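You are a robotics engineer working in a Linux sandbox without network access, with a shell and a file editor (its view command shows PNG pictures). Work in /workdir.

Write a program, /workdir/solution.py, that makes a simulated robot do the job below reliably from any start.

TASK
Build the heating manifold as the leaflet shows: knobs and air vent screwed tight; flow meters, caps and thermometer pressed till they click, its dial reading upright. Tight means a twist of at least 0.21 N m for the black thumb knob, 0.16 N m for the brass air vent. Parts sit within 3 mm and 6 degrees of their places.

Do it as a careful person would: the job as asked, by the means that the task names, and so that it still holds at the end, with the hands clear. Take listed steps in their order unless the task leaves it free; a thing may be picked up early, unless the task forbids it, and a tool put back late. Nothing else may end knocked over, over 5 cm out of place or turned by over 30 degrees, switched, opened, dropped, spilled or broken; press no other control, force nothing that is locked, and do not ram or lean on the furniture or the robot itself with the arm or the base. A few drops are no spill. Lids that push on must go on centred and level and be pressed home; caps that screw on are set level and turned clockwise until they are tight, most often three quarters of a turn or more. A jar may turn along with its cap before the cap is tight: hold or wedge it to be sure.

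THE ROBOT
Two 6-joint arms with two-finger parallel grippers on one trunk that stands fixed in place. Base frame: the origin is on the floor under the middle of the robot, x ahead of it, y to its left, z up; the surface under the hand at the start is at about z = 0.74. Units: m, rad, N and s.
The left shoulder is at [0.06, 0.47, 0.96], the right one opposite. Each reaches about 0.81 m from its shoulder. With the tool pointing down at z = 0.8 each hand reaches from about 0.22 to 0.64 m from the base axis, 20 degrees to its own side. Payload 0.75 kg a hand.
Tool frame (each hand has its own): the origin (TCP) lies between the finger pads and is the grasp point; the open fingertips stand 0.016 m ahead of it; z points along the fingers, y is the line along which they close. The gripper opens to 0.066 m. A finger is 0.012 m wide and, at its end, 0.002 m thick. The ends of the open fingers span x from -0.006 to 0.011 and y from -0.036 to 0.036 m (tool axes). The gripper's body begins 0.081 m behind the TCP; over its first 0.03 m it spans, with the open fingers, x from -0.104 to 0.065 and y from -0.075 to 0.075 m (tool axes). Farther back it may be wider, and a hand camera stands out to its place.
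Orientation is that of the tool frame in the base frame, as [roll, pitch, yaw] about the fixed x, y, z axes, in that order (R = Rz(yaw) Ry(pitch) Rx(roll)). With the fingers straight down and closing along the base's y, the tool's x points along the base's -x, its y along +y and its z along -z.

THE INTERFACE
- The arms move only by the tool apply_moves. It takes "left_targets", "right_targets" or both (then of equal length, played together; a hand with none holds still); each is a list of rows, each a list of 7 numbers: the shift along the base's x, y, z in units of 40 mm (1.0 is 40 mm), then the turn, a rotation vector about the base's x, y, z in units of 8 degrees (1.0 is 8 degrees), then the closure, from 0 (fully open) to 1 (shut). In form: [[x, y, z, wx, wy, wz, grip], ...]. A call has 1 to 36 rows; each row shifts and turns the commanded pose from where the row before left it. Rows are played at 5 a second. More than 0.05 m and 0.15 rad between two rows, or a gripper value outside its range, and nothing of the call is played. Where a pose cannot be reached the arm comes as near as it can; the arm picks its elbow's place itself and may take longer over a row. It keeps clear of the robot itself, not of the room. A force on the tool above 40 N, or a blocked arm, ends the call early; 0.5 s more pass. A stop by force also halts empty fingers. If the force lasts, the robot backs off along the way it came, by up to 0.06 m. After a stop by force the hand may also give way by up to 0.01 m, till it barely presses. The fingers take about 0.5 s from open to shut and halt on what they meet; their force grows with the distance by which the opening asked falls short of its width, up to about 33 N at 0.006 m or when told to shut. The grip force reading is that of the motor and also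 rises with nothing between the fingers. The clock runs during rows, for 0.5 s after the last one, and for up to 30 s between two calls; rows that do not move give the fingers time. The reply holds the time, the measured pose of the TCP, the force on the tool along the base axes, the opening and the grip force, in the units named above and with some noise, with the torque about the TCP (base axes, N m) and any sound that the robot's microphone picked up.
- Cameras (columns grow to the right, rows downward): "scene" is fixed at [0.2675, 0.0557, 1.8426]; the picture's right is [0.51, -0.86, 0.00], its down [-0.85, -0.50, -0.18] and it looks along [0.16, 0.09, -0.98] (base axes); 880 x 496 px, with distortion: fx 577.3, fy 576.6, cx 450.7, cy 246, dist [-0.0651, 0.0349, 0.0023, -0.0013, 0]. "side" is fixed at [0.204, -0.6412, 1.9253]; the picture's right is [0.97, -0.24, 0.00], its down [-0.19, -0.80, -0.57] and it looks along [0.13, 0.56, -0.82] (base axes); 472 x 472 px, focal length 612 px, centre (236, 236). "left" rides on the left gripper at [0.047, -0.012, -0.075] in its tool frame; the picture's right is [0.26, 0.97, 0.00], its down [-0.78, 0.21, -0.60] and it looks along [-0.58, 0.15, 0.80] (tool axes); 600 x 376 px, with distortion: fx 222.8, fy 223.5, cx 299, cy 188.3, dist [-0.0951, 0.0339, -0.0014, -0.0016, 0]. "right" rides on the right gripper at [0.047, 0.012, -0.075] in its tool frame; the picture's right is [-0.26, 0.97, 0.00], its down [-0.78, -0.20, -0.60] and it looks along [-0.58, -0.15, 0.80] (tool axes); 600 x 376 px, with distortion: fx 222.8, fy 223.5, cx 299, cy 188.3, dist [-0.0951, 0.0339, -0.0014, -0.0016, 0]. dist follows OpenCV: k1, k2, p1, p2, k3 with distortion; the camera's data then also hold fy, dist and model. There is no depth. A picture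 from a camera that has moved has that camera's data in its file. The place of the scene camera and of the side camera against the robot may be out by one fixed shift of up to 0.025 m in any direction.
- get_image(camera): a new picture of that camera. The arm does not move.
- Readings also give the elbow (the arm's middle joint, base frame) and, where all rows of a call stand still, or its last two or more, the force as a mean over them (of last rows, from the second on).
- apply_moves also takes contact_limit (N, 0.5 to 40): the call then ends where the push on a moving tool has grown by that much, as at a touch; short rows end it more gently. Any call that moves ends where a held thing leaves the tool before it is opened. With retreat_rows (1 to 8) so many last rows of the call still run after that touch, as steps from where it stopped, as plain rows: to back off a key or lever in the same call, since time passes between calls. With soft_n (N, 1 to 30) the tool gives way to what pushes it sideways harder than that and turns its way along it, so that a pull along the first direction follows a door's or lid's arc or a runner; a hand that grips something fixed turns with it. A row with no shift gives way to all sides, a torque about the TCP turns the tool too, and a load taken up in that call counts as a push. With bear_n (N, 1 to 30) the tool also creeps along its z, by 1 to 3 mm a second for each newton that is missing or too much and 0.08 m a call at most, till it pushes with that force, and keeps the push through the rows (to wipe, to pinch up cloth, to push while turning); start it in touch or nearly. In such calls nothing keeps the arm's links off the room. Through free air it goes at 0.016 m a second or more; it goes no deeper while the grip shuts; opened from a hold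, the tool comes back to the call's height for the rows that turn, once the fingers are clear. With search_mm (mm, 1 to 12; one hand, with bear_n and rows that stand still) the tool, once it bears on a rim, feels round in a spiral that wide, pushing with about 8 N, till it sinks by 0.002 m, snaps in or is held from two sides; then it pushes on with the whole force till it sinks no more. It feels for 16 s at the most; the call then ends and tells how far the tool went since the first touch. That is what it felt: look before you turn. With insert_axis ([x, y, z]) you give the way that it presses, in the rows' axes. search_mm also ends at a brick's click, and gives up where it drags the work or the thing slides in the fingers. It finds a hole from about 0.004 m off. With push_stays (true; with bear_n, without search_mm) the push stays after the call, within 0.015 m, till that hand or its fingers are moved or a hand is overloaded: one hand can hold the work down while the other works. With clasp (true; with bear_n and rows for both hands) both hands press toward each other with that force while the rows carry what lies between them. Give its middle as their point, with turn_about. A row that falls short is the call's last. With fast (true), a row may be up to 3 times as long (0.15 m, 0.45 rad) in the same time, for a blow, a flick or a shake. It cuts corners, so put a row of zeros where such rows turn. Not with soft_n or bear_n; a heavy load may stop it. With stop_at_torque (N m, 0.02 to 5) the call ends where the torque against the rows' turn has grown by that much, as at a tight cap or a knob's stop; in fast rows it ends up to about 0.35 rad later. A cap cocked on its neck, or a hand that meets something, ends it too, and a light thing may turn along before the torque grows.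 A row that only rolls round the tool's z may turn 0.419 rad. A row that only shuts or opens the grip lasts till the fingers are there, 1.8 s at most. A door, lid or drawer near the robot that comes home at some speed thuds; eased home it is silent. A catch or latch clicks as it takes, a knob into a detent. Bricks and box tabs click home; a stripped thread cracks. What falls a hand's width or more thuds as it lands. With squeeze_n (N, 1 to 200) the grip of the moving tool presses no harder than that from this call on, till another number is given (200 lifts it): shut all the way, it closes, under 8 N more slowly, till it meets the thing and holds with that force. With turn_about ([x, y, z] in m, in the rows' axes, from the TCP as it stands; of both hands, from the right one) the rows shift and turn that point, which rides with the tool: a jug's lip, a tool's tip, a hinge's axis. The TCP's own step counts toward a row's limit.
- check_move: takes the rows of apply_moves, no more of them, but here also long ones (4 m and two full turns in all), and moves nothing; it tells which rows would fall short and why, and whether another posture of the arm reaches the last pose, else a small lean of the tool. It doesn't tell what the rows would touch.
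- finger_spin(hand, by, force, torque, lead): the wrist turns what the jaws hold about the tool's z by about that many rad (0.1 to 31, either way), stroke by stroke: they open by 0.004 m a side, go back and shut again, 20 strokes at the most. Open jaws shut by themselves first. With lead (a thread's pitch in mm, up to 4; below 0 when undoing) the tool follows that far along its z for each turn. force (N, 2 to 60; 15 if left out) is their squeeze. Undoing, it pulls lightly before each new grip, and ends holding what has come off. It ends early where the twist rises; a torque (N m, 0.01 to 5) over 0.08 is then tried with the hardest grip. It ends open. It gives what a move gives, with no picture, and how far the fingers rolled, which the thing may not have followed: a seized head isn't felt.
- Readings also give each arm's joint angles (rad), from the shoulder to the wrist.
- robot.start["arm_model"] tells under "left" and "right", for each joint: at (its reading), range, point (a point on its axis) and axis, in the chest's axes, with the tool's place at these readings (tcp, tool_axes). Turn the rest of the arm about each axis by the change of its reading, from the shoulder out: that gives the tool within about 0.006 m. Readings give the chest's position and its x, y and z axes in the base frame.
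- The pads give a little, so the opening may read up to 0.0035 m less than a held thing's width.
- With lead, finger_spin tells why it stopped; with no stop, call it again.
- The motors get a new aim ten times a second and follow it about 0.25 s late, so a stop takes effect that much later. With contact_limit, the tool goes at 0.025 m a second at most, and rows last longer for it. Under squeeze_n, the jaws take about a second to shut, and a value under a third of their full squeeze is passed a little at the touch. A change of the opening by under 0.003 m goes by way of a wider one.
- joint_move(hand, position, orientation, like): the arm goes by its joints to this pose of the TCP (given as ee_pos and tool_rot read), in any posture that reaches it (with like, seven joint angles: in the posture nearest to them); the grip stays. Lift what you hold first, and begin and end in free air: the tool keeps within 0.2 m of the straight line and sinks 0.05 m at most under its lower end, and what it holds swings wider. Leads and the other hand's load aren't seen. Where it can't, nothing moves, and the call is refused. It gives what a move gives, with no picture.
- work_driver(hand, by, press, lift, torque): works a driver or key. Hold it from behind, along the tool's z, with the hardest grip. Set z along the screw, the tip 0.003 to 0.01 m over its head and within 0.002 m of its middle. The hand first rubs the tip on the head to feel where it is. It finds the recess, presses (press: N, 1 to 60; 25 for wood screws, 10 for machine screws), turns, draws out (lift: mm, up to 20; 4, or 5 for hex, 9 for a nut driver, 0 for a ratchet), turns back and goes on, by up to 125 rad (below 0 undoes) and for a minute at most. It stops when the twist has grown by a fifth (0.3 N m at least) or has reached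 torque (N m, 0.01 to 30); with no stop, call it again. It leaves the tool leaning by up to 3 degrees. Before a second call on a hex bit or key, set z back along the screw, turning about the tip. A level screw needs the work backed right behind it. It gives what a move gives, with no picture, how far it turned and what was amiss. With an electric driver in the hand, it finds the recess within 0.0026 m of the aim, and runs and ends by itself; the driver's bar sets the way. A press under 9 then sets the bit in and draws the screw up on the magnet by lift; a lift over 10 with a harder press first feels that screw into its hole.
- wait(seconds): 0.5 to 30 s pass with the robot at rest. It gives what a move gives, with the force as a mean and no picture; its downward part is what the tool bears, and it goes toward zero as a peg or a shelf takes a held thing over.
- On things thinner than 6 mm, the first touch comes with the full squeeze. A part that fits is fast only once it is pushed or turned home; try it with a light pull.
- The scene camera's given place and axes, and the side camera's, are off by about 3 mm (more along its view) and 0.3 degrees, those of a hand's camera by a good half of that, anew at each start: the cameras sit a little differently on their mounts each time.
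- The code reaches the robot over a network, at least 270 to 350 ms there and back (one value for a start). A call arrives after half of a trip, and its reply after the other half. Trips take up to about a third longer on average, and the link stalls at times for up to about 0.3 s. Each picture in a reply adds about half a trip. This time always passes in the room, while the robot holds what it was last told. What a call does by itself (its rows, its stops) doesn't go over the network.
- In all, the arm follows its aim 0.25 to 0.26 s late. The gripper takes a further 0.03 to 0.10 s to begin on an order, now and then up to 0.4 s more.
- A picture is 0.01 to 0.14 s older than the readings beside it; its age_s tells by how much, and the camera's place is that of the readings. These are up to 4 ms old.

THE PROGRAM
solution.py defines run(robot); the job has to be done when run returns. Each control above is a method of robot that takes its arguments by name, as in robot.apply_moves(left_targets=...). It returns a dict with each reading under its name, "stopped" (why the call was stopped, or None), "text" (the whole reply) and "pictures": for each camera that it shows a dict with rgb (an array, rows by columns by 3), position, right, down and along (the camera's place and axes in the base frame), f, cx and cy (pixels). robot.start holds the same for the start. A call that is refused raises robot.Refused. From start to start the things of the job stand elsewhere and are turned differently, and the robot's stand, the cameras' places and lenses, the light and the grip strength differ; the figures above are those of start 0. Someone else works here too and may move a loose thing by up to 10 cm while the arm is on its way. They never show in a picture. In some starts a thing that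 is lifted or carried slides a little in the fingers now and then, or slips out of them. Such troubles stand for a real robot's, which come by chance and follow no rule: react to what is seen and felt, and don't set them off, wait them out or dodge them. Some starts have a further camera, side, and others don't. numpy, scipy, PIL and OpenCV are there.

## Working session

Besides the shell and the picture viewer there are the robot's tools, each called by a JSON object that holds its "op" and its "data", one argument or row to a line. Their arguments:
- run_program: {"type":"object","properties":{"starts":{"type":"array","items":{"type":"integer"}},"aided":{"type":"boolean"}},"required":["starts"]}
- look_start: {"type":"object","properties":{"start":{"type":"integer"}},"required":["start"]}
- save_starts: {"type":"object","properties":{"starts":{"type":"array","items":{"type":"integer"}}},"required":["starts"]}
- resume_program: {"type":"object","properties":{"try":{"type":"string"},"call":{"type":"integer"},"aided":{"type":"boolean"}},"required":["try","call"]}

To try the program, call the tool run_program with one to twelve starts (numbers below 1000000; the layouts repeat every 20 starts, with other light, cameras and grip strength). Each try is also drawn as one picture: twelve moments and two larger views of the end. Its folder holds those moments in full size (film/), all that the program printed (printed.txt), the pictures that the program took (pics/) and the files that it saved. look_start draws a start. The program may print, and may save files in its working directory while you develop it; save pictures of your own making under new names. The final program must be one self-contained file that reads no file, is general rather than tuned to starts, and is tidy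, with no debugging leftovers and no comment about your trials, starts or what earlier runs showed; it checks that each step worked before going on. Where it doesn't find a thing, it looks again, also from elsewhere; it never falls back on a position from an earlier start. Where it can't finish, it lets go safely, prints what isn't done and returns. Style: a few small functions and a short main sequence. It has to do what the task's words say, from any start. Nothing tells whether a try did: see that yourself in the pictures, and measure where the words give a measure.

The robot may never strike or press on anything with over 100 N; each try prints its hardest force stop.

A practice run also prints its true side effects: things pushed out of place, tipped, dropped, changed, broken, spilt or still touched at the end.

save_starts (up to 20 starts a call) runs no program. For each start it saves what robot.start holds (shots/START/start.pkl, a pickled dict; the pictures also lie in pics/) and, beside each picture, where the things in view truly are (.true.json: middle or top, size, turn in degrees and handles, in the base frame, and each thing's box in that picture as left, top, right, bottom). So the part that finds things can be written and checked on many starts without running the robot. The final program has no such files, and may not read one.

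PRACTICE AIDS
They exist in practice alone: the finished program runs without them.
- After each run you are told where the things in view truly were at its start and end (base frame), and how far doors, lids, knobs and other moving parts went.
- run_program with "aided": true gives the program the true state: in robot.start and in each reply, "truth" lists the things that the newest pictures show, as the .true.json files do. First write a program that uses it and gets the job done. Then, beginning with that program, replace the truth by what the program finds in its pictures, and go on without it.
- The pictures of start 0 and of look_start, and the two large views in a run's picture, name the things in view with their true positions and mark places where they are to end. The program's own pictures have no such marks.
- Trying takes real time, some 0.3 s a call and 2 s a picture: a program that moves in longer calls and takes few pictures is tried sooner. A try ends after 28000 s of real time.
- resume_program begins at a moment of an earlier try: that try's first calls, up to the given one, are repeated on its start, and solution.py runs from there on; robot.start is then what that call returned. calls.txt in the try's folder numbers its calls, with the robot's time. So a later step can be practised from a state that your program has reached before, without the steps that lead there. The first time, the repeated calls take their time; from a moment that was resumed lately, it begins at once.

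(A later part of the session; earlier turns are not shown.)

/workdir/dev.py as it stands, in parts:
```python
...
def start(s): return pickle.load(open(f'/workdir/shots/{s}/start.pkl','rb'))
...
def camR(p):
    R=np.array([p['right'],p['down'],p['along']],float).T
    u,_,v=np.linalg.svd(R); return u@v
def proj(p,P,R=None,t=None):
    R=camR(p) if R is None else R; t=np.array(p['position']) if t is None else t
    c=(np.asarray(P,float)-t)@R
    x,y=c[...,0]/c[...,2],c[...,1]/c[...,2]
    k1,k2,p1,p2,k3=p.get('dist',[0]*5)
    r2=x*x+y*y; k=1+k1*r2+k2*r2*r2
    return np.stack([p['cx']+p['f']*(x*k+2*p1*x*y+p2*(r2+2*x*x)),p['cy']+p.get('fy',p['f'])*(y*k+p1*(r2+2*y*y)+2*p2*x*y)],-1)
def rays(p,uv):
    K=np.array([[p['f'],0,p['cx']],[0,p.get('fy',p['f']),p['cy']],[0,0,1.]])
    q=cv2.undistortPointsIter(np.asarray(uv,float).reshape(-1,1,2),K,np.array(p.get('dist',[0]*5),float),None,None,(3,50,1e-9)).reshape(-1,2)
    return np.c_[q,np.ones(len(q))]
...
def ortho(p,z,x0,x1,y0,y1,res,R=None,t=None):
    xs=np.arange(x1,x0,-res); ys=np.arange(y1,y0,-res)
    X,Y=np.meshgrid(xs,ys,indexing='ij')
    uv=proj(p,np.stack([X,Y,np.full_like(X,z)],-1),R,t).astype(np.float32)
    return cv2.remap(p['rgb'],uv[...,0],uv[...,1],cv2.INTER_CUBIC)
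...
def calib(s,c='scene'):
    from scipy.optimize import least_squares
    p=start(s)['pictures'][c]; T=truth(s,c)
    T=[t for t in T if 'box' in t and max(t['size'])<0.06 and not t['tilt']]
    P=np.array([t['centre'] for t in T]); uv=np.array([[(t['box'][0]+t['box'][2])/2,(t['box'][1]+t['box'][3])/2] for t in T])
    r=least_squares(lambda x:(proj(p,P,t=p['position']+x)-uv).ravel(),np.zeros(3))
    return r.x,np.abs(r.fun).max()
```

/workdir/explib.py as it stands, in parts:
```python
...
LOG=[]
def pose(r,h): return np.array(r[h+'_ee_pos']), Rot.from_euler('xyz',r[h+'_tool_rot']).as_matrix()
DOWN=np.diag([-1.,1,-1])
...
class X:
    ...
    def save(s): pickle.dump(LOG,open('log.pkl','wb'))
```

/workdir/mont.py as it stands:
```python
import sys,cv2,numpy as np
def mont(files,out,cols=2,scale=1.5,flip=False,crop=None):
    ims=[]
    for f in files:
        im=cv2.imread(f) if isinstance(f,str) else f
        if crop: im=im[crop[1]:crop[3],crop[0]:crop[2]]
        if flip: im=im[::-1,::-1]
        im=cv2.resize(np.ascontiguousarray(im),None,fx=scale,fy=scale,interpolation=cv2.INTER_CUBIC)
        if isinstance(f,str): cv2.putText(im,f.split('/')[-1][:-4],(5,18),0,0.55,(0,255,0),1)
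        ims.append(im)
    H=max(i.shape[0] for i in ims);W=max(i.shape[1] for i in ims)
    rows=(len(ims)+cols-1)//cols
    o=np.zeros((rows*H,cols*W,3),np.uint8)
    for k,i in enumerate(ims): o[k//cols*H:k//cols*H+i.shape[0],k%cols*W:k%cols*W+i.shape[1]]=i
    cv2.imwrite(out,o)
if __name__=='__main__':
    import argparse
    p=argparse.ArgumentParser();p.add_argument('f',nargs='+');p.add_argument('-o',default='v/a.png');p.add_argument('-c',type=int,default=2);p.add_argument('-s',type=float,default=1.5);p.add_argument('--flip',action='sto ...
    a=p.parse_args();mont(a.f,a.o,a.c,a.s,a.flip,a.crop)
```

View /workdir/v/a.png

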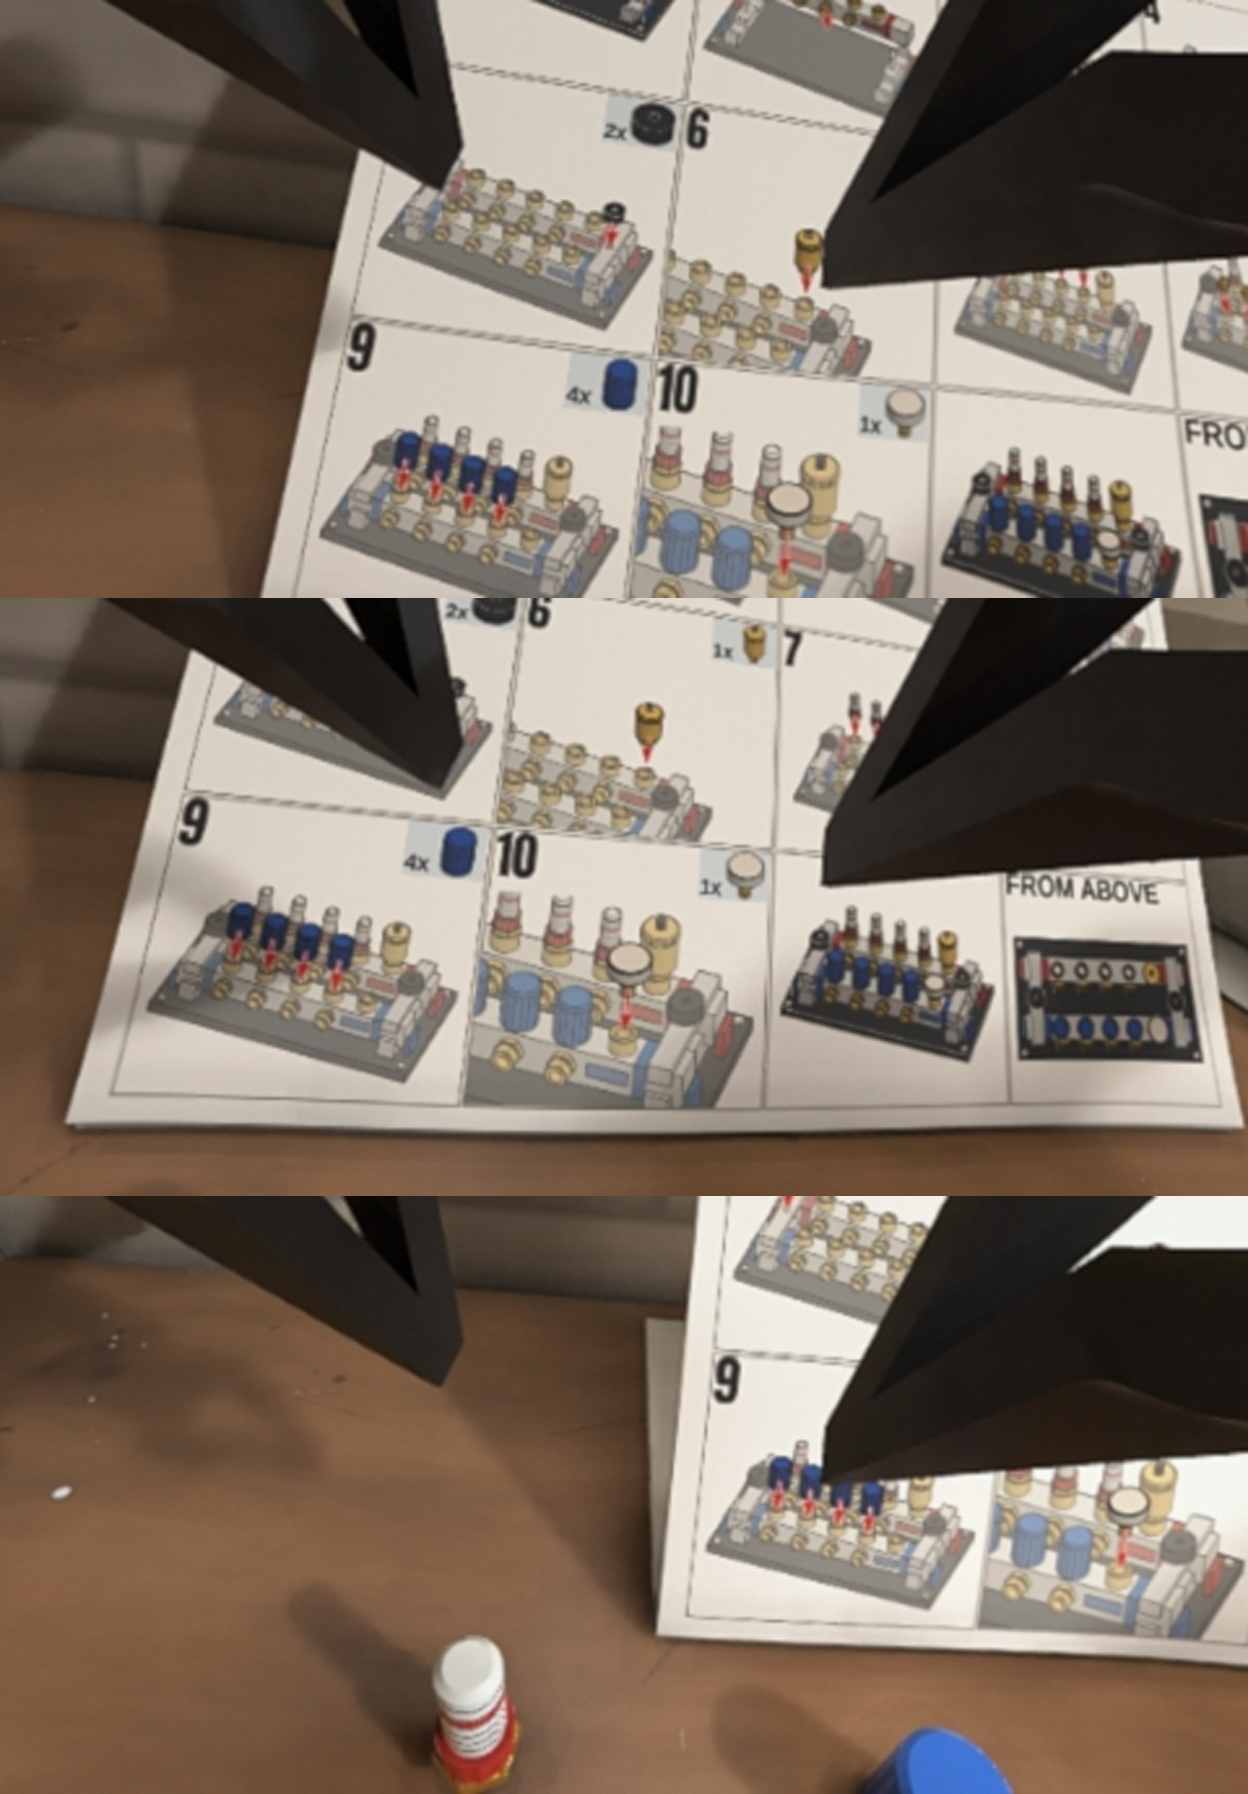

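View /workdir/v/b.png

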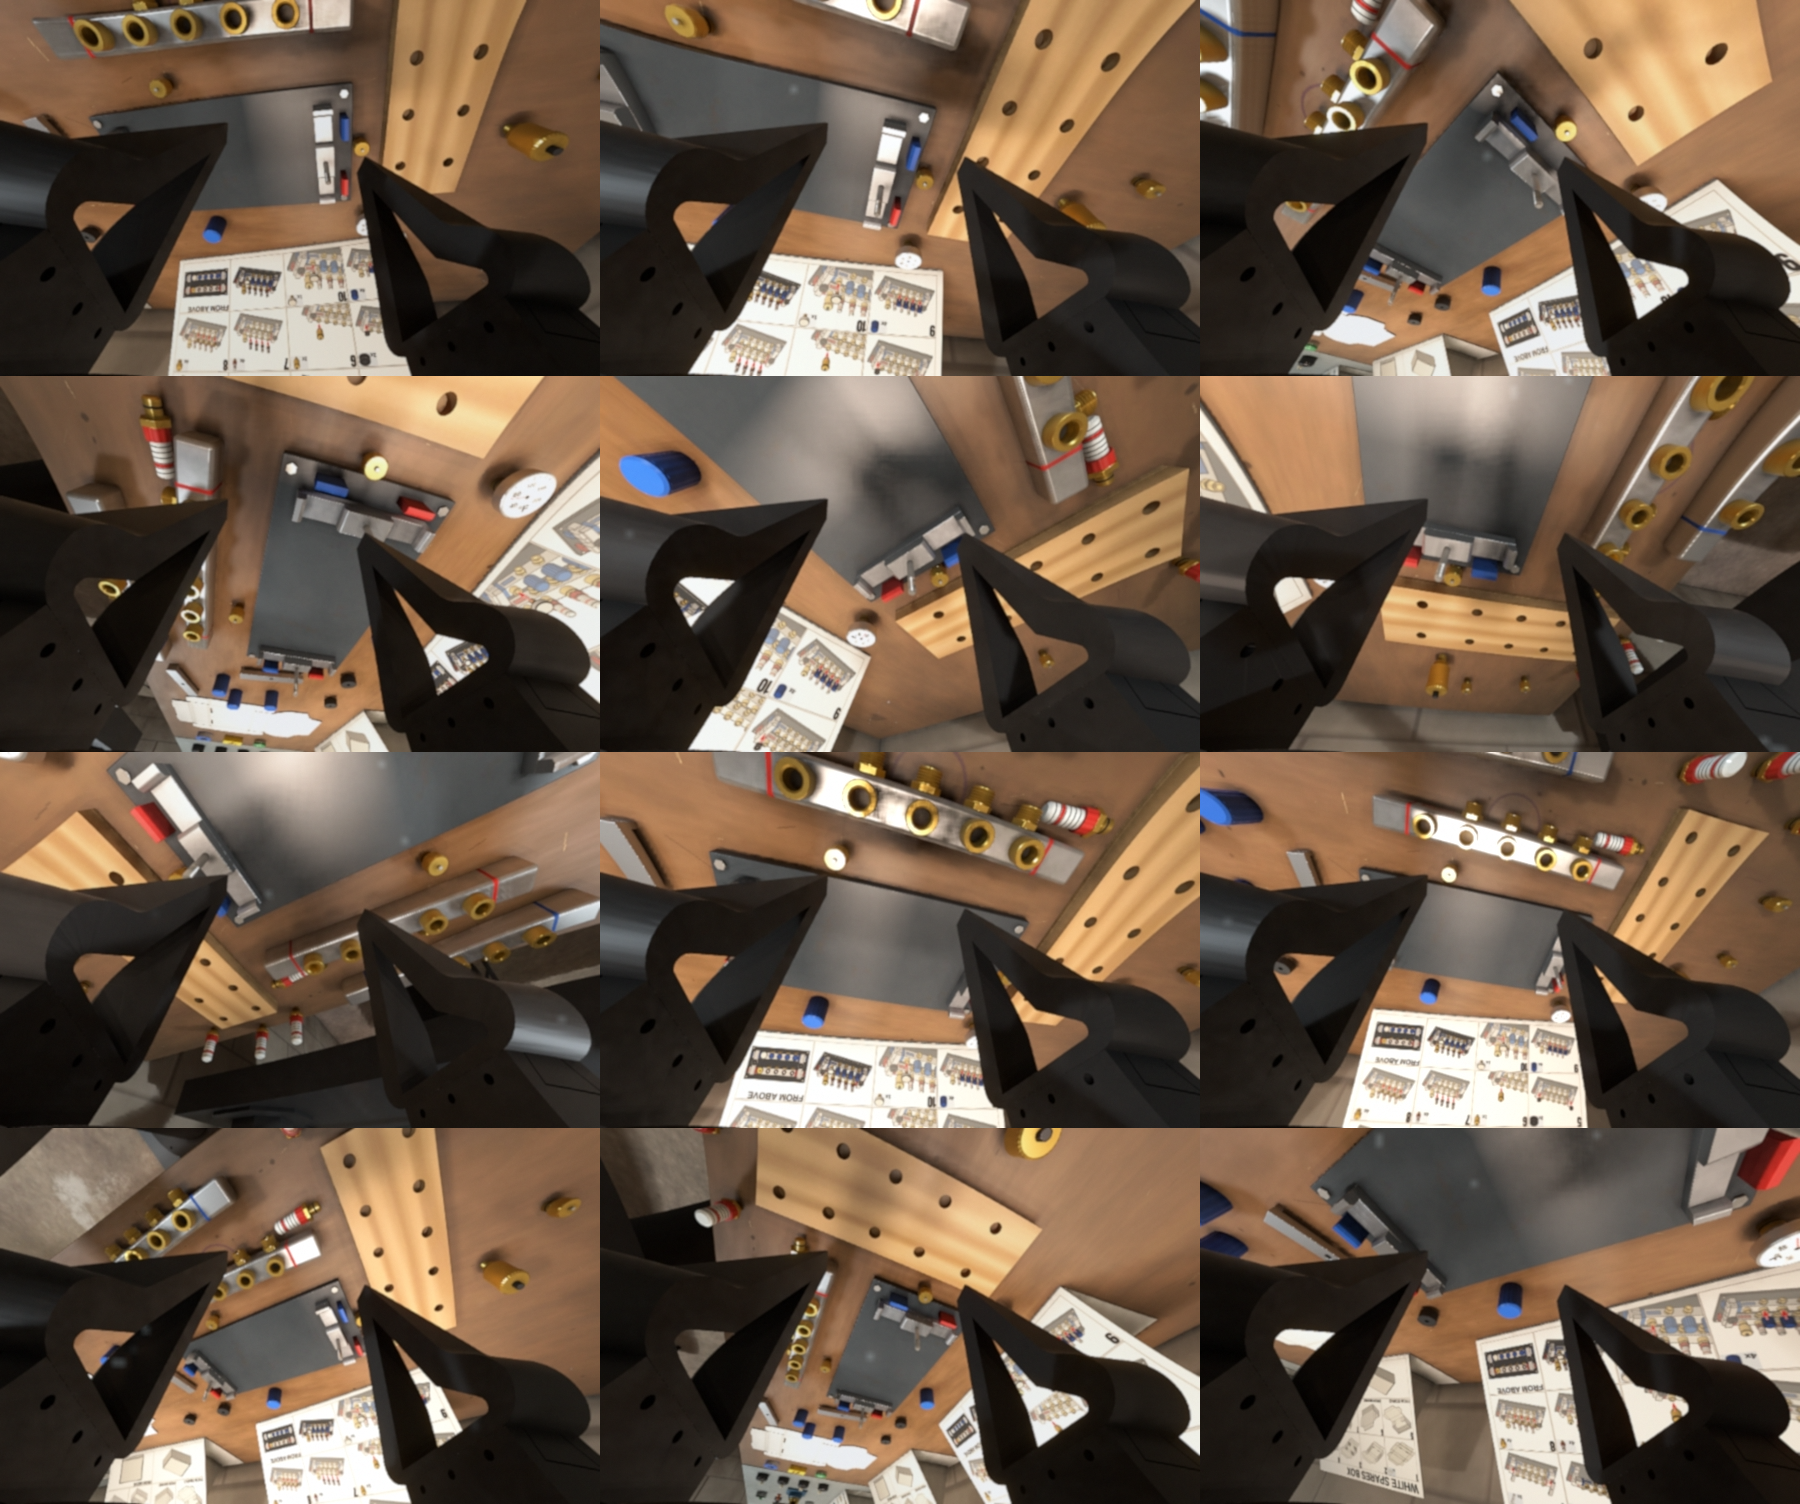

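```bash
cd /workdir; cat > ba.py <<'EOF'
import sys
from dev import *
from scipy.optimize import least_squares
from scipy.sparse import lil_matrix
run=sys.argv[1]
L=pickle.load(open(run+'/log.pkl','rb'))
P=[dict(r['pictures'][c],cam=c,last=r['last']) for k,c,r in L if k=='pic' and c in('left','right')]
masks={}
for c in('left','right'):
    st=np.array([p['rgb'].astype(np.float32).mean(2) for p in P if p['cam']==c])
    m=(np.percentile(st,85,axis=0)<62).astype(np.uint8)
    m=cv2.morphologyEx(m,cv2.MORPH_CLOSE,np.ones((9,9)))
    masks[c]=1-cv2.dilate(m,np.ones((13,13)))
# rectify onto the bench plane before describing features, plus plain features for the leaflet
sift=cv2.SIFT_create(contrastThreshold=0.012,edgeThreshold=8)
F=[]
for p in P:
    g=cv2.cvtColor(p['rgb'],cv2.COLOR_RGB2GRAY)
    k,d=sift.detectAndCompute(g,masks[p['cam']])
    uv=np.array([q.pt for q in k])-0.25
    res=0.0006; pos=p['position']
    x1,y1=pos[0]+0.28,pos[1]+0.28
    X,Y=np.meshgrid(x1-np.arange(930)*res,y1-np.arange(930)*res,indexing='ij')
    W=np.stack([X,Y,np.full_like(X,0.745)],-1)
    c=(W-pos)@camR(p)
    m=proj(p,W).astype(np.float32); ok=(c[...,2]>0.02)&(np.hypot(c[...,0],c[...,1])<1.9*c[...,2])
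    o=cv2.remap(g,m[...,0],m[...,1],cv2.INTER_CUBIC); mk=cv2.remap(masks[p['cam']],m[...,0],m[...,1],cv2.INTER_NEAREST)*ok.astype(np.uint8)
    k2,d2=sift.detectAndCompute(o,cv2.erode(mk,np.ones((15,15))))
    if len(k2):
        q=np.array([q.pt for q in k2])-0.25
        uv=np.r_[uv,proj(p,np.c_[x1-q[:,1]*res,y1-q[:,0]*res,np.full(len(q),0.745)])]; d=np.r_[d,d2]
    F.append((uv,np.sqrt(d/d.sum(1,keepdims=True)).astype(np.float32),rays(p,uv)))
par={}
def find(a):
    while par.setdefault(a,a)!=a: a=par[a]
    return a
bf=cv2.BFMatcher()
for i in range(len(P)):
    for j in range(i):
        m=[(a.queryIdx,a.trainIdx) for a,b in bf.knnMatch(F[i][1],F[j][1],k=2) if a.distance<0.78*b.distance]
        if len(m)<12: continue
        m=np.array(m); a=F[i][2][m[:,0]]; b=F[j][2][m[:,1]]
        A=a@camR(P[i]).T;B=b@camR(P[j]).T;A/=np.linalg.norm(A,axis=1)[:,None];B/=np.linalg.norm(B,axis=1)[:,None]
        t=P[j]['position']-P[i]['position']
        n=np.cross(t,A);n/=np.linalg.norm(n,axis=1)[:,None]
        ok=np.abs((n*B).sum(1))<0.2
        if ok.sum()<12: continue
        m,a,b=m[ok],a[ok],b[ok]
        E,inl=cv2.findEssentialMat(a[:,:2],b[:,:2],np.eye(3),cv2.RANSAC,0.999,1.0/223)
        if inl is None or inl.sum()<12: continue
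        for u,v in m[inl.ravel()>0]: par[find((i,u))]=find((j,v))
tr={}
for a in list(par): tr.setdefault(find(a),[]).append(a)
tr=[t for t in tr.values() if len(t)>=3 and len({i for i,_ in t})==len(t)]
R=np.array([camR(p) for p in P]);T=np.array([p['position'] for p in P]);R0=R.copy();T0=T.copy()
def tri(t):
    A=np.zeros((3,3));b=np.zeros(3)
    for i,u in t:
        d=R[i]@F[i][2][u];d/=np.linalg.norm(d);M=np.eye(3)-np.outer(d,d);A+=M;b+=M@T[i]
    return np.linalg.solve(A+1e-9*np.eye(3),b)
Xs=np.array([tri(t) for t in tr])
ok=[k for k,t in enumerate(tr) if 0.70<Xs[k][2]<1.1 and all((Xs[k]-T[i])@R[i][:,2]>0.03 for i,_ in t)]
tr=[tr[k] for k in ok];Xs=Xs[ok]
ci=np.array([i for t in tr for i,_ in t]);pi=np.array([k for k,t in enumerate(tr) for _ in t]);ob=np.array([F[i][2][u][:2] for t in tr for i,u in t])
print(len(tr),len(ob),np.bincount(ci))
import scipy.sparse as sp, scipy.sparse.linalg as spl
def sk(v):
    z=np.zeros(len(v));return np.stack([np.stack([z,-v[:,2],v[:,1]],1),np.stack([v[:,2],z,-v[:,0]],1),np.stack([-v[:,1],v[:,0],z],1)],1)
n=len(P)
for it,s in enumerate([20]*4+[8]*4+[3]*5+[1.2]*6+[0.6]*10):
    d=Xs[pi]-T[ci];c=np.einsum('nji,nj->ni',R[ci],d);r=(c[:,:2]/c[:,2:]-ob)*223
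    e=np.linalg.norm(r,axis=1);w=1/(1+(e/s)**2)*(c[:,2]>0.02)
    Jp=np.zeros((len(c),2,3));Jp[:,0,0]=Jp[:,1,1]=1/c[:,2];Jp[:,:,2]=-c[:,:2]/c[:,2:]**2;Jp*=223
    JX=Jp@R[ci].transpose(0,2,1);Jw=JX@sk(d)
    J=np.concatenate([-JX,Jw,JX],2)*w[:,None,None]
    cols=np.c_[ci[:,None]*6+np.arange(6),6*n+pi[:,None]*3+np.arange(3)]
    Js=sp.csr_matrix((J.ravel(),(np.repeat(np.arange(2*len(c)),9),np.repeat(cols,2,0).ravel())),shape=(2*len(c),6*n+3*len(Xs)))
    pw=np.r_[np.tile([0.3/0.01]*3+[0.3/0.06]*3,n),np.full(3*len(Xs),5)]**2
    x0=np.r_[np.c_[T-T0,Rot.from_matrix(R@R0.transpose(0,2,1)).as_rotvec()].ravel(),np.zeros(3*len(Xs))]
    dx=spl.spsolve((Js.T@Js+sp.diags(pw)).tocsc(),-Js.T@(r*w[:,None]).ravel()-pw*x0)
    dc=dx[:6*n].reshape(n,6);T=T+dc[:,:3];R=Rot.from_rotvec(dc[:,3:]).as_matrix()@R;Xs=Xs+dx[6*n:].reshape(-1,3)
print('median',np.median(e),'inl',(e<1).mean())
for i,p in enumerate(P):
    h=p['cam'];tp=np.array(p['last'][h+'_ee_pos']);Q=Rot.from_euler('xyz',p['last'][h+'_tool_rot']).as_matrix()
    D=R[i]@R0[i].T;tt=T[i]+D@(tp-T0[i])
    print(i,h[0],((ci==i)&(e<1)).sum(),'tcp',np.round((tt-tp)*1000,1),'rot base',np.round(np.degrees(Rot.from_matrix(D).as_rotvec()),1),'tool',np.round(np.degrees(Q.T@Rot.from_matrix(D).as_rotvec()),1),np.round(p['last'][h+'_joint angles'],2)[[0,1,3,4,5,6]])
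    p['R']=R[i];p['T']=T[i];p['n']=((ci==i)&(e<1)).sum()
pickle.dump((P,Xs,masks),open(run+'/ba.pkl','wb'))
EOF
time python3 ba.py runs/004_start0
```

```text
960 4182 [134 110  53  57  51   1   1  68 138  86  61 157 117 143  60 246 121  26
  28  34   7   6 304 373 349 212 289 121  58  59  40  16 118 112 141  42
 101  62  30  13  37]
median 0.16099217783949485 inl 0.9103299856527977
0 l 118 tcp [-0.6 -3.1  5.2] rot base [-1.5  1.8 -1.4] tool [2.1 1.2 1.4] [0.6  0.45 1.41 0.   1.28 0.25]
1 l 105 tcp [-1.8 -3.7  4.7] rot base [-1.4  1.6 -1.2] tool [1.4 1.6 1.2] [ 0.57  0.48  1.54 -0.01  1.13  0.57]
2 l 46 tcp [ 0.2 -2.7  5.3] rot base [-1.5  1.4 -1. ] tool [ 2.  -0.6  1.1] [ 0.51  0.51  1.52  0.01  1.11 -0.54]
3 l 51 tcp [ 1.6 -3.   4.6] rot base [-1.6  1.3 -1.1] tool [ 1.3 -1.6  1.1] [ 0.51  0.52  1.51  0.01  1.13 -1.07]
4 l 46 tcp [-3.6 -4.4  3.7] rot base [-1.4  1.7 -1.6] tool [0.  2.2 1.6] [ 0.61  0.76  1.09 -0.01  1.31  1.31]
5 l 1 tcp [-1.6 -4.7 -2.7] rot base [-1.4  0.3  0.2] tool [-0.4  1.4 -0.2] [ 0.62  0.77  1.07 -0.01  1.33  2.19]
6 l 1 tcp [ 1.2 -5.2 -2.4] rot base [-1.5 -0.4  0.1] tool [-0.9  1.2 -0.1] [ 0.62  0.77  1.03 -0.    1.39  3.05]
7 l 58 tcp [-2.3 -2.   5.4] rot base [-1.4  2.1 -1.5] tool [1.3 2.  1.5] [ 0.8   0.67  1.21 -0.01  1.28  0.81]
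8 l 128 tcp [-1.  -2.1  5.5] rot base [-1.3  2.2 -1.7] tool [1.3 2.2 1.7] [ 0.86  0.52  1.25 -0.01  1.4   0.86]
9 l 78 tcp [ 1.5 -3.8  5.6] rot base [-1.4  1.7 -1.3] tool [2.2 0.4 1.3] [ 0.65  0.09  1.85 -0.    1.22 -0.05]
10 l 51 tcp [ 1.9 -4.4  3.9] rot base [-1.7  0.9 -1.2] tool [ 1.2 -1.5  1.3] [ 0.29  0.23  1.71  0.01  1.21 -1.11]
11 l 143 tcp [-0.7  0.7  3.6] rot base [-0.8  1.3 -1.2] tool [1.8 0.5 0.6] [ 0.68  0.7   1.21  0.02  0.9  -0.03]
12 l 103 tcp [-0.7  2.9  2. ] rot base [-0.3  1.1 -0.8] tool [1.2 0.7 0.2] [ 0.74  0.81  1.08 -0.04  0.66  0.06]
13 l 130 tcp [-3.4  1.9 -0.6] rot base [ 0.3  2.1 -1.2] tool [0.8 2.1 1. ] [ 0.92  0.92  0.87 -0.5   0.94  0.94]
14 l 53 tcp [3.7 3.1 4.7] rot base [-1.   0.5 -0.6] tool [ 1.  -0.8  0.1] [ 0.72  0.82  1.07  0.48  0.79 -0.85]
15 l 232 tcp [-1.6  1.2  2.9] rot base [-0.4  0.9 -0.6] tool [1.  0.6 0.1] [ 0.5   0.54  1.58  0.04  0.52 -0.06]
16 l 106 tcp [ 0.5 -2.8  3.7] rot base [-2.1  1.8 -2.2] tool [2.3 0.6 2.6] [ 0.5   1.11  0.29 -0.    1.91 -0.02]
17 l 20 tcp [ -3.1   2.8 -13.3] rot base [-0.4 -0.1 -1.6] tool [ 0.4 -0.1  1.6] [ 1.11  0.35  1.75 -0.02  1.07  1.12]
18 l 20 tcp [  6.1 -37.9 -16.4] rot base [ 0.8 -0.1  3.1] tool [-0.9 -0.1 -3. ] [ 1.11  0.71  1.19 -0.02  1.25  1.12]
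19 l 31 tcp [-3.2 -7.5  4.7] rot base [-0.8  1.5 -0.3] tool [0.8 1.5 0.3] [ 0.86  0.22  2.01 -0.03  0.92  0.87]
20 l 6 tcp [ 4.1 -2.7  8.3] rot base [-0.9  1.3 -0.7] tool [ 1.3 -0.9  0.7] [ 0.83  0.22  2.02  0.02  0.91 -0.76]
21 l 6 tcp [-6.4 -6.   2.6] rot base [ 0.3  0.8 -1.5] tool [-0.7 -0.3  1.5] [ 1.06  0.58  1.41 -0.02  1.2   2.63]
22 l 292 tcp [-2.5 -1.3  0.3] rot base [-0.7  1.4 -1.5] tool [1.6 1.2 0.9] [ 0.48  0.68  0.99 -0.11  1.04  0.25]
23 l 349 tcp [-3.2  0.3 -1.3] rot base [-0.3  1.4 -1.3] tool [1.3 1.2 0.7] [ 0.54  0.86  0.81 -0.21  0.89  0.35]
24 l 334 tcp [-3.2  1.1 -0.5] rot base [-0.2  1.4 -1.3] tool [1.3 1.2 0.7] [ 0.61  0.92  0.78 -0.21  0.85  0.35]
25 l 201 tcp [-3.5 -2.1  1.1] rot base [-1.   1.3 -1.6] tool [1.7 1.  1. ] [ 0.36  0.9   0.8  -0.04  1.12  0.11]
26 l 269 tcp [-2.8  0.5 -2.4] rot base [-0.   1.2 -1. ] tool [1.  1.1 0.5] [ 0.45  0.72  0.94 -0.2   0.74  0.29]
27 r 107 tcp [ 3.1  0.8 -5.7] rot base [-1.4 -2.   1.1] tool [ 2.2 -1.  -1.2] [0.8  0.6  1.14 0.02 1.4  0.27]
28 r 49 tcp [ 1.7 -0.4 -4.9] rot base [-1.3 -1.8  0.8] tool [ 1.4 -1.8 -0.8] [0.86 0.94 0.68 0.01 1.52 0.85]
29 r 53 tcp [ 1.1  1.  -5.3] rot base [-1.4 -1.8  0.9] tool [ 2.3  0.3 -0.9] [ 0.8   0.97  0.66  0.02  1.52 -0.25]
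30 r 34 tcp [ 0.2  1.3 -6.3] rot base [-1.2 -2.   0.8] tool [ 2.   1.2 -0.8] [ 0.8   0.98  0.64  0.02  1.54 -0.76]
31 r 11 tcp [-1.3  1.8 -3.9] rot base [-1.7 -1.9  0.8] tool [ 0.4  2.6 -0.7] [ 0.81  1.01  0.58  0.01  1.59 -1.46]
32 r 105 tcp [ 2.3  1.5 -6. ] rot base [-1.1 -2.  -0. ] tool [ 2.  -1.1  0. ] [0.93 1.04 0.25 0.02 1.85 0.4 ]
33 r 102 tcp [-1.2  2.7 -3.4] rot base [-1.4 -1.6  1.4] tool [ 1.4  0.2 -2.1] [ 0.75  0.87  0.95  0.04  0.92 -0.23]
34 r 129 tcp [-0.6  3.8 -1. ] rot base [-1.2 -1.7  1.7] tool [ 0.8 -1.3 -2.2] [ 0.86  0.86  0.96 -0.38  0.93  0.66]
35 r 32 tcp [-2.6  1.5 -7.6] rot base [-1.7 -1.5  1.1] tool [ 0.8  1.6 -1.8] [ 0.65  0.92  0.86  0.43  1.04 -1.09]
36 r 80 tcp [-2.2  3.2 -3.7] rot base [-1.2 -1.7  1.2] tool [ 1.   0.1 -2.2] [ 0.83  0.97  0.79  0.08  0.79 -0.28]
37 r 55 tcp [-6.   4.2 -2. ] rot base [-0.9 -1.8  1.4] tool [ 0.3 -0.4 -2.4] [ 0.93  1.03  0.79 -0.04  0.47 -0.11]
38 r 28 tcp [ 2.3  0.5 -5.4] rot base [-0.7 -2.1  2. ] tool [ 1.1 -2.  -1.9] [1.04 0.57 1.47 0.   1.11 0.85]
39 r 12 tcp [ 0.4  2.4 -1.9] rot base [-0.8 -1.8  1.9] tool [ 1.7  1.2 -1.8] [ 1.03  0.57  1.45  0.02  1.15 -0.73]
40 r 32 tcp [ 3.6  1.8 -0.3] rot base [-1.2 -1.6  2.2] tool [ 2.   0.7 -2.1] [ 0.82  0.16  1.96  0.02  1.05 -0.43]/workdir/ba.py:26: RuntimeWarning: overflow encountered in cast
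  m=proj(p,W).astype(np.float32); ok=(c[...,2]>0.02)&(np.hypot(c[...,0],c[...,1])<1.9*c[...,2])

real	0m35.701s
user	0m42.213s
sys	0m2.401s
```

```bash
cd /workdir; python3 ba.py runs/004_start2 2>/dev/null | cut -c1-90 | awk 'NR<5||NR%3==0'; cat > fiterr.py <<'EOF'
import sys
from dev import *
from scipy.optimize import least_squares
am=start(0)['arm_model']
J=[0,1,3,4,5,6]
def fk(h,q):
    m=am[h];R=np.eye(3);t=np.array([0,0,0.96]);ax=[];pt=[]
    for k,j in enumerate(J):
        a=np.array(m['axis'][j]);a=a/np.linalg.norm(a);p=np.array(m['point'][j])
        ax.append(R@a);pt.append(R@p+t)
        Q=Rot.from_rotvec(a*(q[k]-m['at'][j])).as_matrix()
        t=t+R@(p-Q@p);R=R@Q
    return R@np.array(m['tcp'])+t,R@np.array(m['tool_axes']).T,np.array(ax),np.array(pt)
for run in sys.argv[1:]:
    P,Xs,masks=pickle.load(open(run+'/ba.pkl','rb'))
    P=[p for p in P if p['n']>=30]
    A=[];b=[]
    for p in P:
        h=p['cam'];q=np.array(p['last'][h+'_joint angles'])[J];tp=np.array(p['last'][h+'_ee_pos'])
        t,R,ax,pt=fk(h,q)
        D=p['R']@camR(p).T;tt=p['T']+D@(tp-p['position'])
        b.append(np.r_[tt-tp,Rot.from_matrix(D).as_rotvec()])
        Jm=np.r_[np.cross(ax,t-pt).T,ax.T]
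        # gravity lever of masses at elbow, wrist, hand
        ms=[(pt[2],0.8,2),(pt[4],0.8,4),(t-0.11*R[:,2],0.9,6)]
        tau=np.array([sum(m*np.cross(c-pt[k],[0,0,-9.81])@ax[k] for c,m,upto in ms if k<upto) for k in range(6)])
        tool=np.r_[R,np.zeros((3,3))];toolr=np.r_[np.zeros((3,3)),R]
        own=np.c_[Jm,tool,toolr[:,:2],Jm[:,1:5]*tau[1:5]]
        z=np.zeros_like(own)
        d=tp-[0.45,0.1,0.85]
        g=np.c_[np.r_[np.eye(3),np.zeros((3,3))],np.r_[np.cross(np.eye(3),d).T,np.eye(3)],np.r_[d,0,0,0]]
        A.append(np.c_[(own if h=='left' else z),(z if h=='left' else own),g])
    A=np.array(A);b=np.array(b);W=np.array([1000]*3+[300]*3)
    for name,sig in[('offsets',[.05]*6+[1e-6]*5+[1e-7]*4),('+tool',[.05]*6+[.01]*3+[1e-6]*2+[1e-7]*4),('+toolrot',[.05]*6+[.01]*3+[.05]*2+[1e-7]*4),('off+sag',[.05]*6+[.002]*3+[.003]*2+[.02]*4),('all',[.05]*6+[.01]*3+[.05]*2+[.02]*4)]:
        s=np.r_[sig,sig,[.01]*3,[.03]*3,.02]
        x=np.linalg.lstsq(np.r_[(A*W[None,:,None]).reshape(-1,len(s)),np.diag(0.7/s)],np.r_[(b*W).ravel(),np.zeros(len(s))],rcond=None)[0]
        r=b-A@x
        print(name,'rms mm',(r[:,:3].std(0)*1000).round(2),'deg',np.degrees(r[:,3:].std(0)).round(2))
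        if name in('off+sag','all'):
          for k in(0,15): print('   ',np.degrees(x[k:k+6]).round(1),(x[k+6:k+9]*1000).round(1),np.degrees(x[k+9:k+11]).round(1),np.degrees(x[k+11:k+15]).round(2))
          print('   ',(x[30:33]*1000).round(1),np.degrees(x[33:36]).round(2),x[36].round(4))
EOF
python3 fiterr.py runs/004_start0 runs/004_start2
```

```text
1083 5027 [130  87  95  67  30  11   2 106 133 113  63 260 247 238  95 278 195  75
  88  51  17   3 334 324 395 136 194 138 115  66  60  12 136 108 281  56
 104  81  53   5  45]
median 0.16299982134484026 inl 0.9094887606922618
1 l 76 tcp [0.  1.6 2. ] rot base [ 0.4 -1.3  0.5] tool [-0.4 -1.3 -0.4] [0.57 0.47 1.54 0
4 l 20 tcp [-3.   1.3  0.7] rot base [ 0.3 -1.4  0.4] tool [ 0.6 -1.2 -0.4] [ 0.62  0.75  
7 l 97 tcp [-1.7 -0.5  1.1] rot base [-0.1 -1.1  0.5] tool [ 0.1 -1.1 -0.6] [ 0.8   0.67  
10 l 53 tcp [3.8 2.4 5.4] rot base [ 1.  -1.2  0.6] tool [-1.3  0.8 -0.6] [ 0.29  0.24  1.
13 l 219 tcp [-4.8 -4.5  0.8] rot base [-1.  -0.6 -0.6] tool [ 1.1 -0.8 -0. ] [ 0.91  0.92
16 l 179 tcp [ 5.5 -1.5  7.1] rot base [-0.2 -3.1  0.9] tool [-1.2 -2.7 -1.1] [ 0.5   1.09
19 l 47 tcp [-2.6  1.3  6.3] rot base [-0.5 -0.7  0.1] tool [ 0.5 -0.7 -0.1] [ 0.86  0.22 
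22 l 316 tcp [ 1.9 -0.9  2.5] rot base [ 0.  -1.2  0.4] tool [-0.4 -1.2 -0.2] [ 0.48  0.67
25 l 129 tcp [1.6 1.4 1.2] rot base [ 0.4 -1.3  0.6] tool [-0.9 -1.1 -0.3] [ 0.36  0.89  0
28 r 105 tcp [ 3.4 -2.1 -2.4] rot base [-2.1  1.3 -1.9] tool [2.1 1.3 1.9] [0.86 0.95 0.67
31 r 11 tcp [ 1.8  2.7 -5.8] rot base [-1.7  2.2 -1.6] tool [-2.7 -0.2  1.6] [ 0.8   1.01 
34 r 266 tcp [ 3.8 -0.4 -4.2] rot base [-0.9  1.2 -2.2] tool [1.5 1.5 1.6] [ 0.86  0.86  0
37 r 66 tcp [ 0.8  2.4 -7.3] rot base [-0.9  2.5 -1. ] tool [-0.4  2.2  1.7] [ 0.93  1.03 
40 r 35 tcp [ 2.3 -2.7 -0.7] rot base [-1.8  1.5 -1.2] tool [-0.7  2.2  1.2] [ 0.82  0.15 
offsets rms mm [1.32 1.11 1.  ] deg [0.1  0.14 0.11]
+tool rms mm [0.44 0.78 0.6 ] deg [0.08 0.13 0.11]
+toolrot rms mm [0.42 0.77 0.59] deg [0.07 0.12 0.11]
off+sag rms mm [0.47 0.71 0.61] deg [0.07 0.11 0.11]
    [-0.8  0.3 -0.6  2.  -0.2 -2.5] [ 2.1  1.5 -3.6] [-0.1  0. ] [-0.02  0.16  0.15  0.11]
    [ 1.1  0.6  0.9 -2.7 -1.   0.1] [-1.5 -0.4  1.3] [ 0.1 -0.1] [ 0.03 -0.3   0.06  0.28]
    [-1.3 -4.9  2.4] [ 0.02  0.66 -0.29] -0.0068
all rms mm [0.46 0.72 0.61] deg [0.07 0.11 0.11]
    [-0.8  0.3 -0.6  2.  -0.2 -2.5] [ 2.1  1.6 -4. ] [-0.1  0. ] [-0.02  0.15  0.1   0.08]
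    [ 1.1  0.7  0.8 -2.7 -0.9  0.1] [-1.6 -0.4  1.4] [ 0.1 -0.1] [ 0.02 -0.27  0.16  0.28]
    [-1.1 -5.1  2.3] [-0.02  0.64 -0.28] -0.0064
offsets rms mm [0.92 0.76 1.78] deg [0.16 0.31 0.08]
+tool rms mm [0.57 0.69 1.67] deg [0.16 0.31 0.08]
+toolrot rms mm [0.54 0.66 1.66] deg [0.15 0.31 0.09]
off+sag rms mm [0.51 0.66 1.56] deg [0.13 0.28 0.09]
    [ 1.   1.1 -1.1 -0.6 -2.7  1.3] [ 0.4  1.5 -0.8] [-0.  -0.3] [-0.1   0.35  0.26  0.54]
    [-0.1  1.8 -1.1 -1.4  2.7  2.4] [-1.2  1.1 -1.2] [ 0.  -0.1] [-0.05 -0.06  0.15  0.19]
    [-0.4  7.3  3.5] [0.89 0.73 0.47] 0.011
all rms mm [0.5  0.65 1.56] deg [0.14 0.28 0.09]
    [ 1.   1.1 -1.1 -0.6 -2.7  1.3] [ 0.3  1.6 -0.9] [-0.  -0.3] [-0.1   0.36  0.31  0.55]
    [-0.1  1.9 -1.1 -1.5  2.7  2.4] [-1.3  1.1 -1.4] [ 0.1 -0.2] [-0.05 -0.07  0.2   0.2 ]
    [-0.4  7.3  3.3] [0.9  0.75 0.47] 0.0112
```

```bash
cd /workdir
cat > gauge.py <<'EOF'
from dev import *
import sys
def load(run,g):
    P,Xs,masks=pickle.load(open(run+'/ba.pkl','rb'))
    t,w,s=np.array(g[:3])/1000,np.radians(g[3:6]),g[6];c=np.array([0.45,0.1,0.85]);G=Rot.from_rotvec(-w).as_matrix()
    f=lambda X:c+((X-t-c)@G.T)/(1+s)
    for p in P: p['T']=f(p['T']);p['R']=G@p['R']
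    return P,f(Xs),masks
G0=[-1.3,-4.9,2.4,0.02,0.66,-0.29,-0.0068];G2=[-0.4,7.3,3.5,0.89,0.73,0.47,0.011]
EOF
cat > /tmp/a.py <<'EOF'
from gauge import *
P,Xs,m=load('runs/004_start0',G0)
b=Xs[(Xs[:,0]<0.66)&(Xs[:,2]<0.77)];print(np.histogram(b[:,2],bins=np.arange(0.73,0.77,0.002)))
def grid(o,x1,y1,res):
    o=o.copy()
    for x in np.arange(np.floor(x1*100)/100,x1-o.shape[0]*res,-0.01):
        r=int(round((x1-x)/res));o[r:r+1,::4]=(0,255,0);cv2.putText(o,'%.2f'%x,(0,r),0,0.4,(255,255,0),1)
    for y in np.arange(np.floor(y1*100)/100,y1-o.shape[1]*res,-0.01):
        r=int(round((y1-y)/res));o[::4,r:r+1]=(0,255,0);cv2.putText(o,'%.0f'%(y*100),(r,12),0,0.4,(255,255,0),1)
    return o
ims=[grid(ortho(P[i],0.746,0.44,0.62,y0,y0+0.08,0.0002,P[i]['R'],P[i]['T']),0.62,y0+0.08,0.0002) for i,y0 in[(3,0.19),(1,0.19),(27,-0.07),(30,-0.07)]]
save('v/a.png',np.hstack([i[:899,:399] for i in ims]))
from mont import mont
mont([P[i]['rgb'][...,::-1] for i in (19,20,38,39,33,35)],'v/b.png',2,1.5)
EOF
python3 - < /tmp/a.py
```

```text
(array([ 0,  0,  3,  4,  8,  5,  8,  6,  5,  6, 11,  6,  5,  7,  6,  5,  4,
        4, 13,  8]), array([0.73 , 0.732, 0.734, 0.736, 0.738, 0.74 , 0.742, 0.744, 0.746,
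       0.748, 0.75 , 0.752, 0.754, 0.756, 0.758, 0.76 , 0.762, 0.764,
       0.766, 0.768, 0.77 ]))
```

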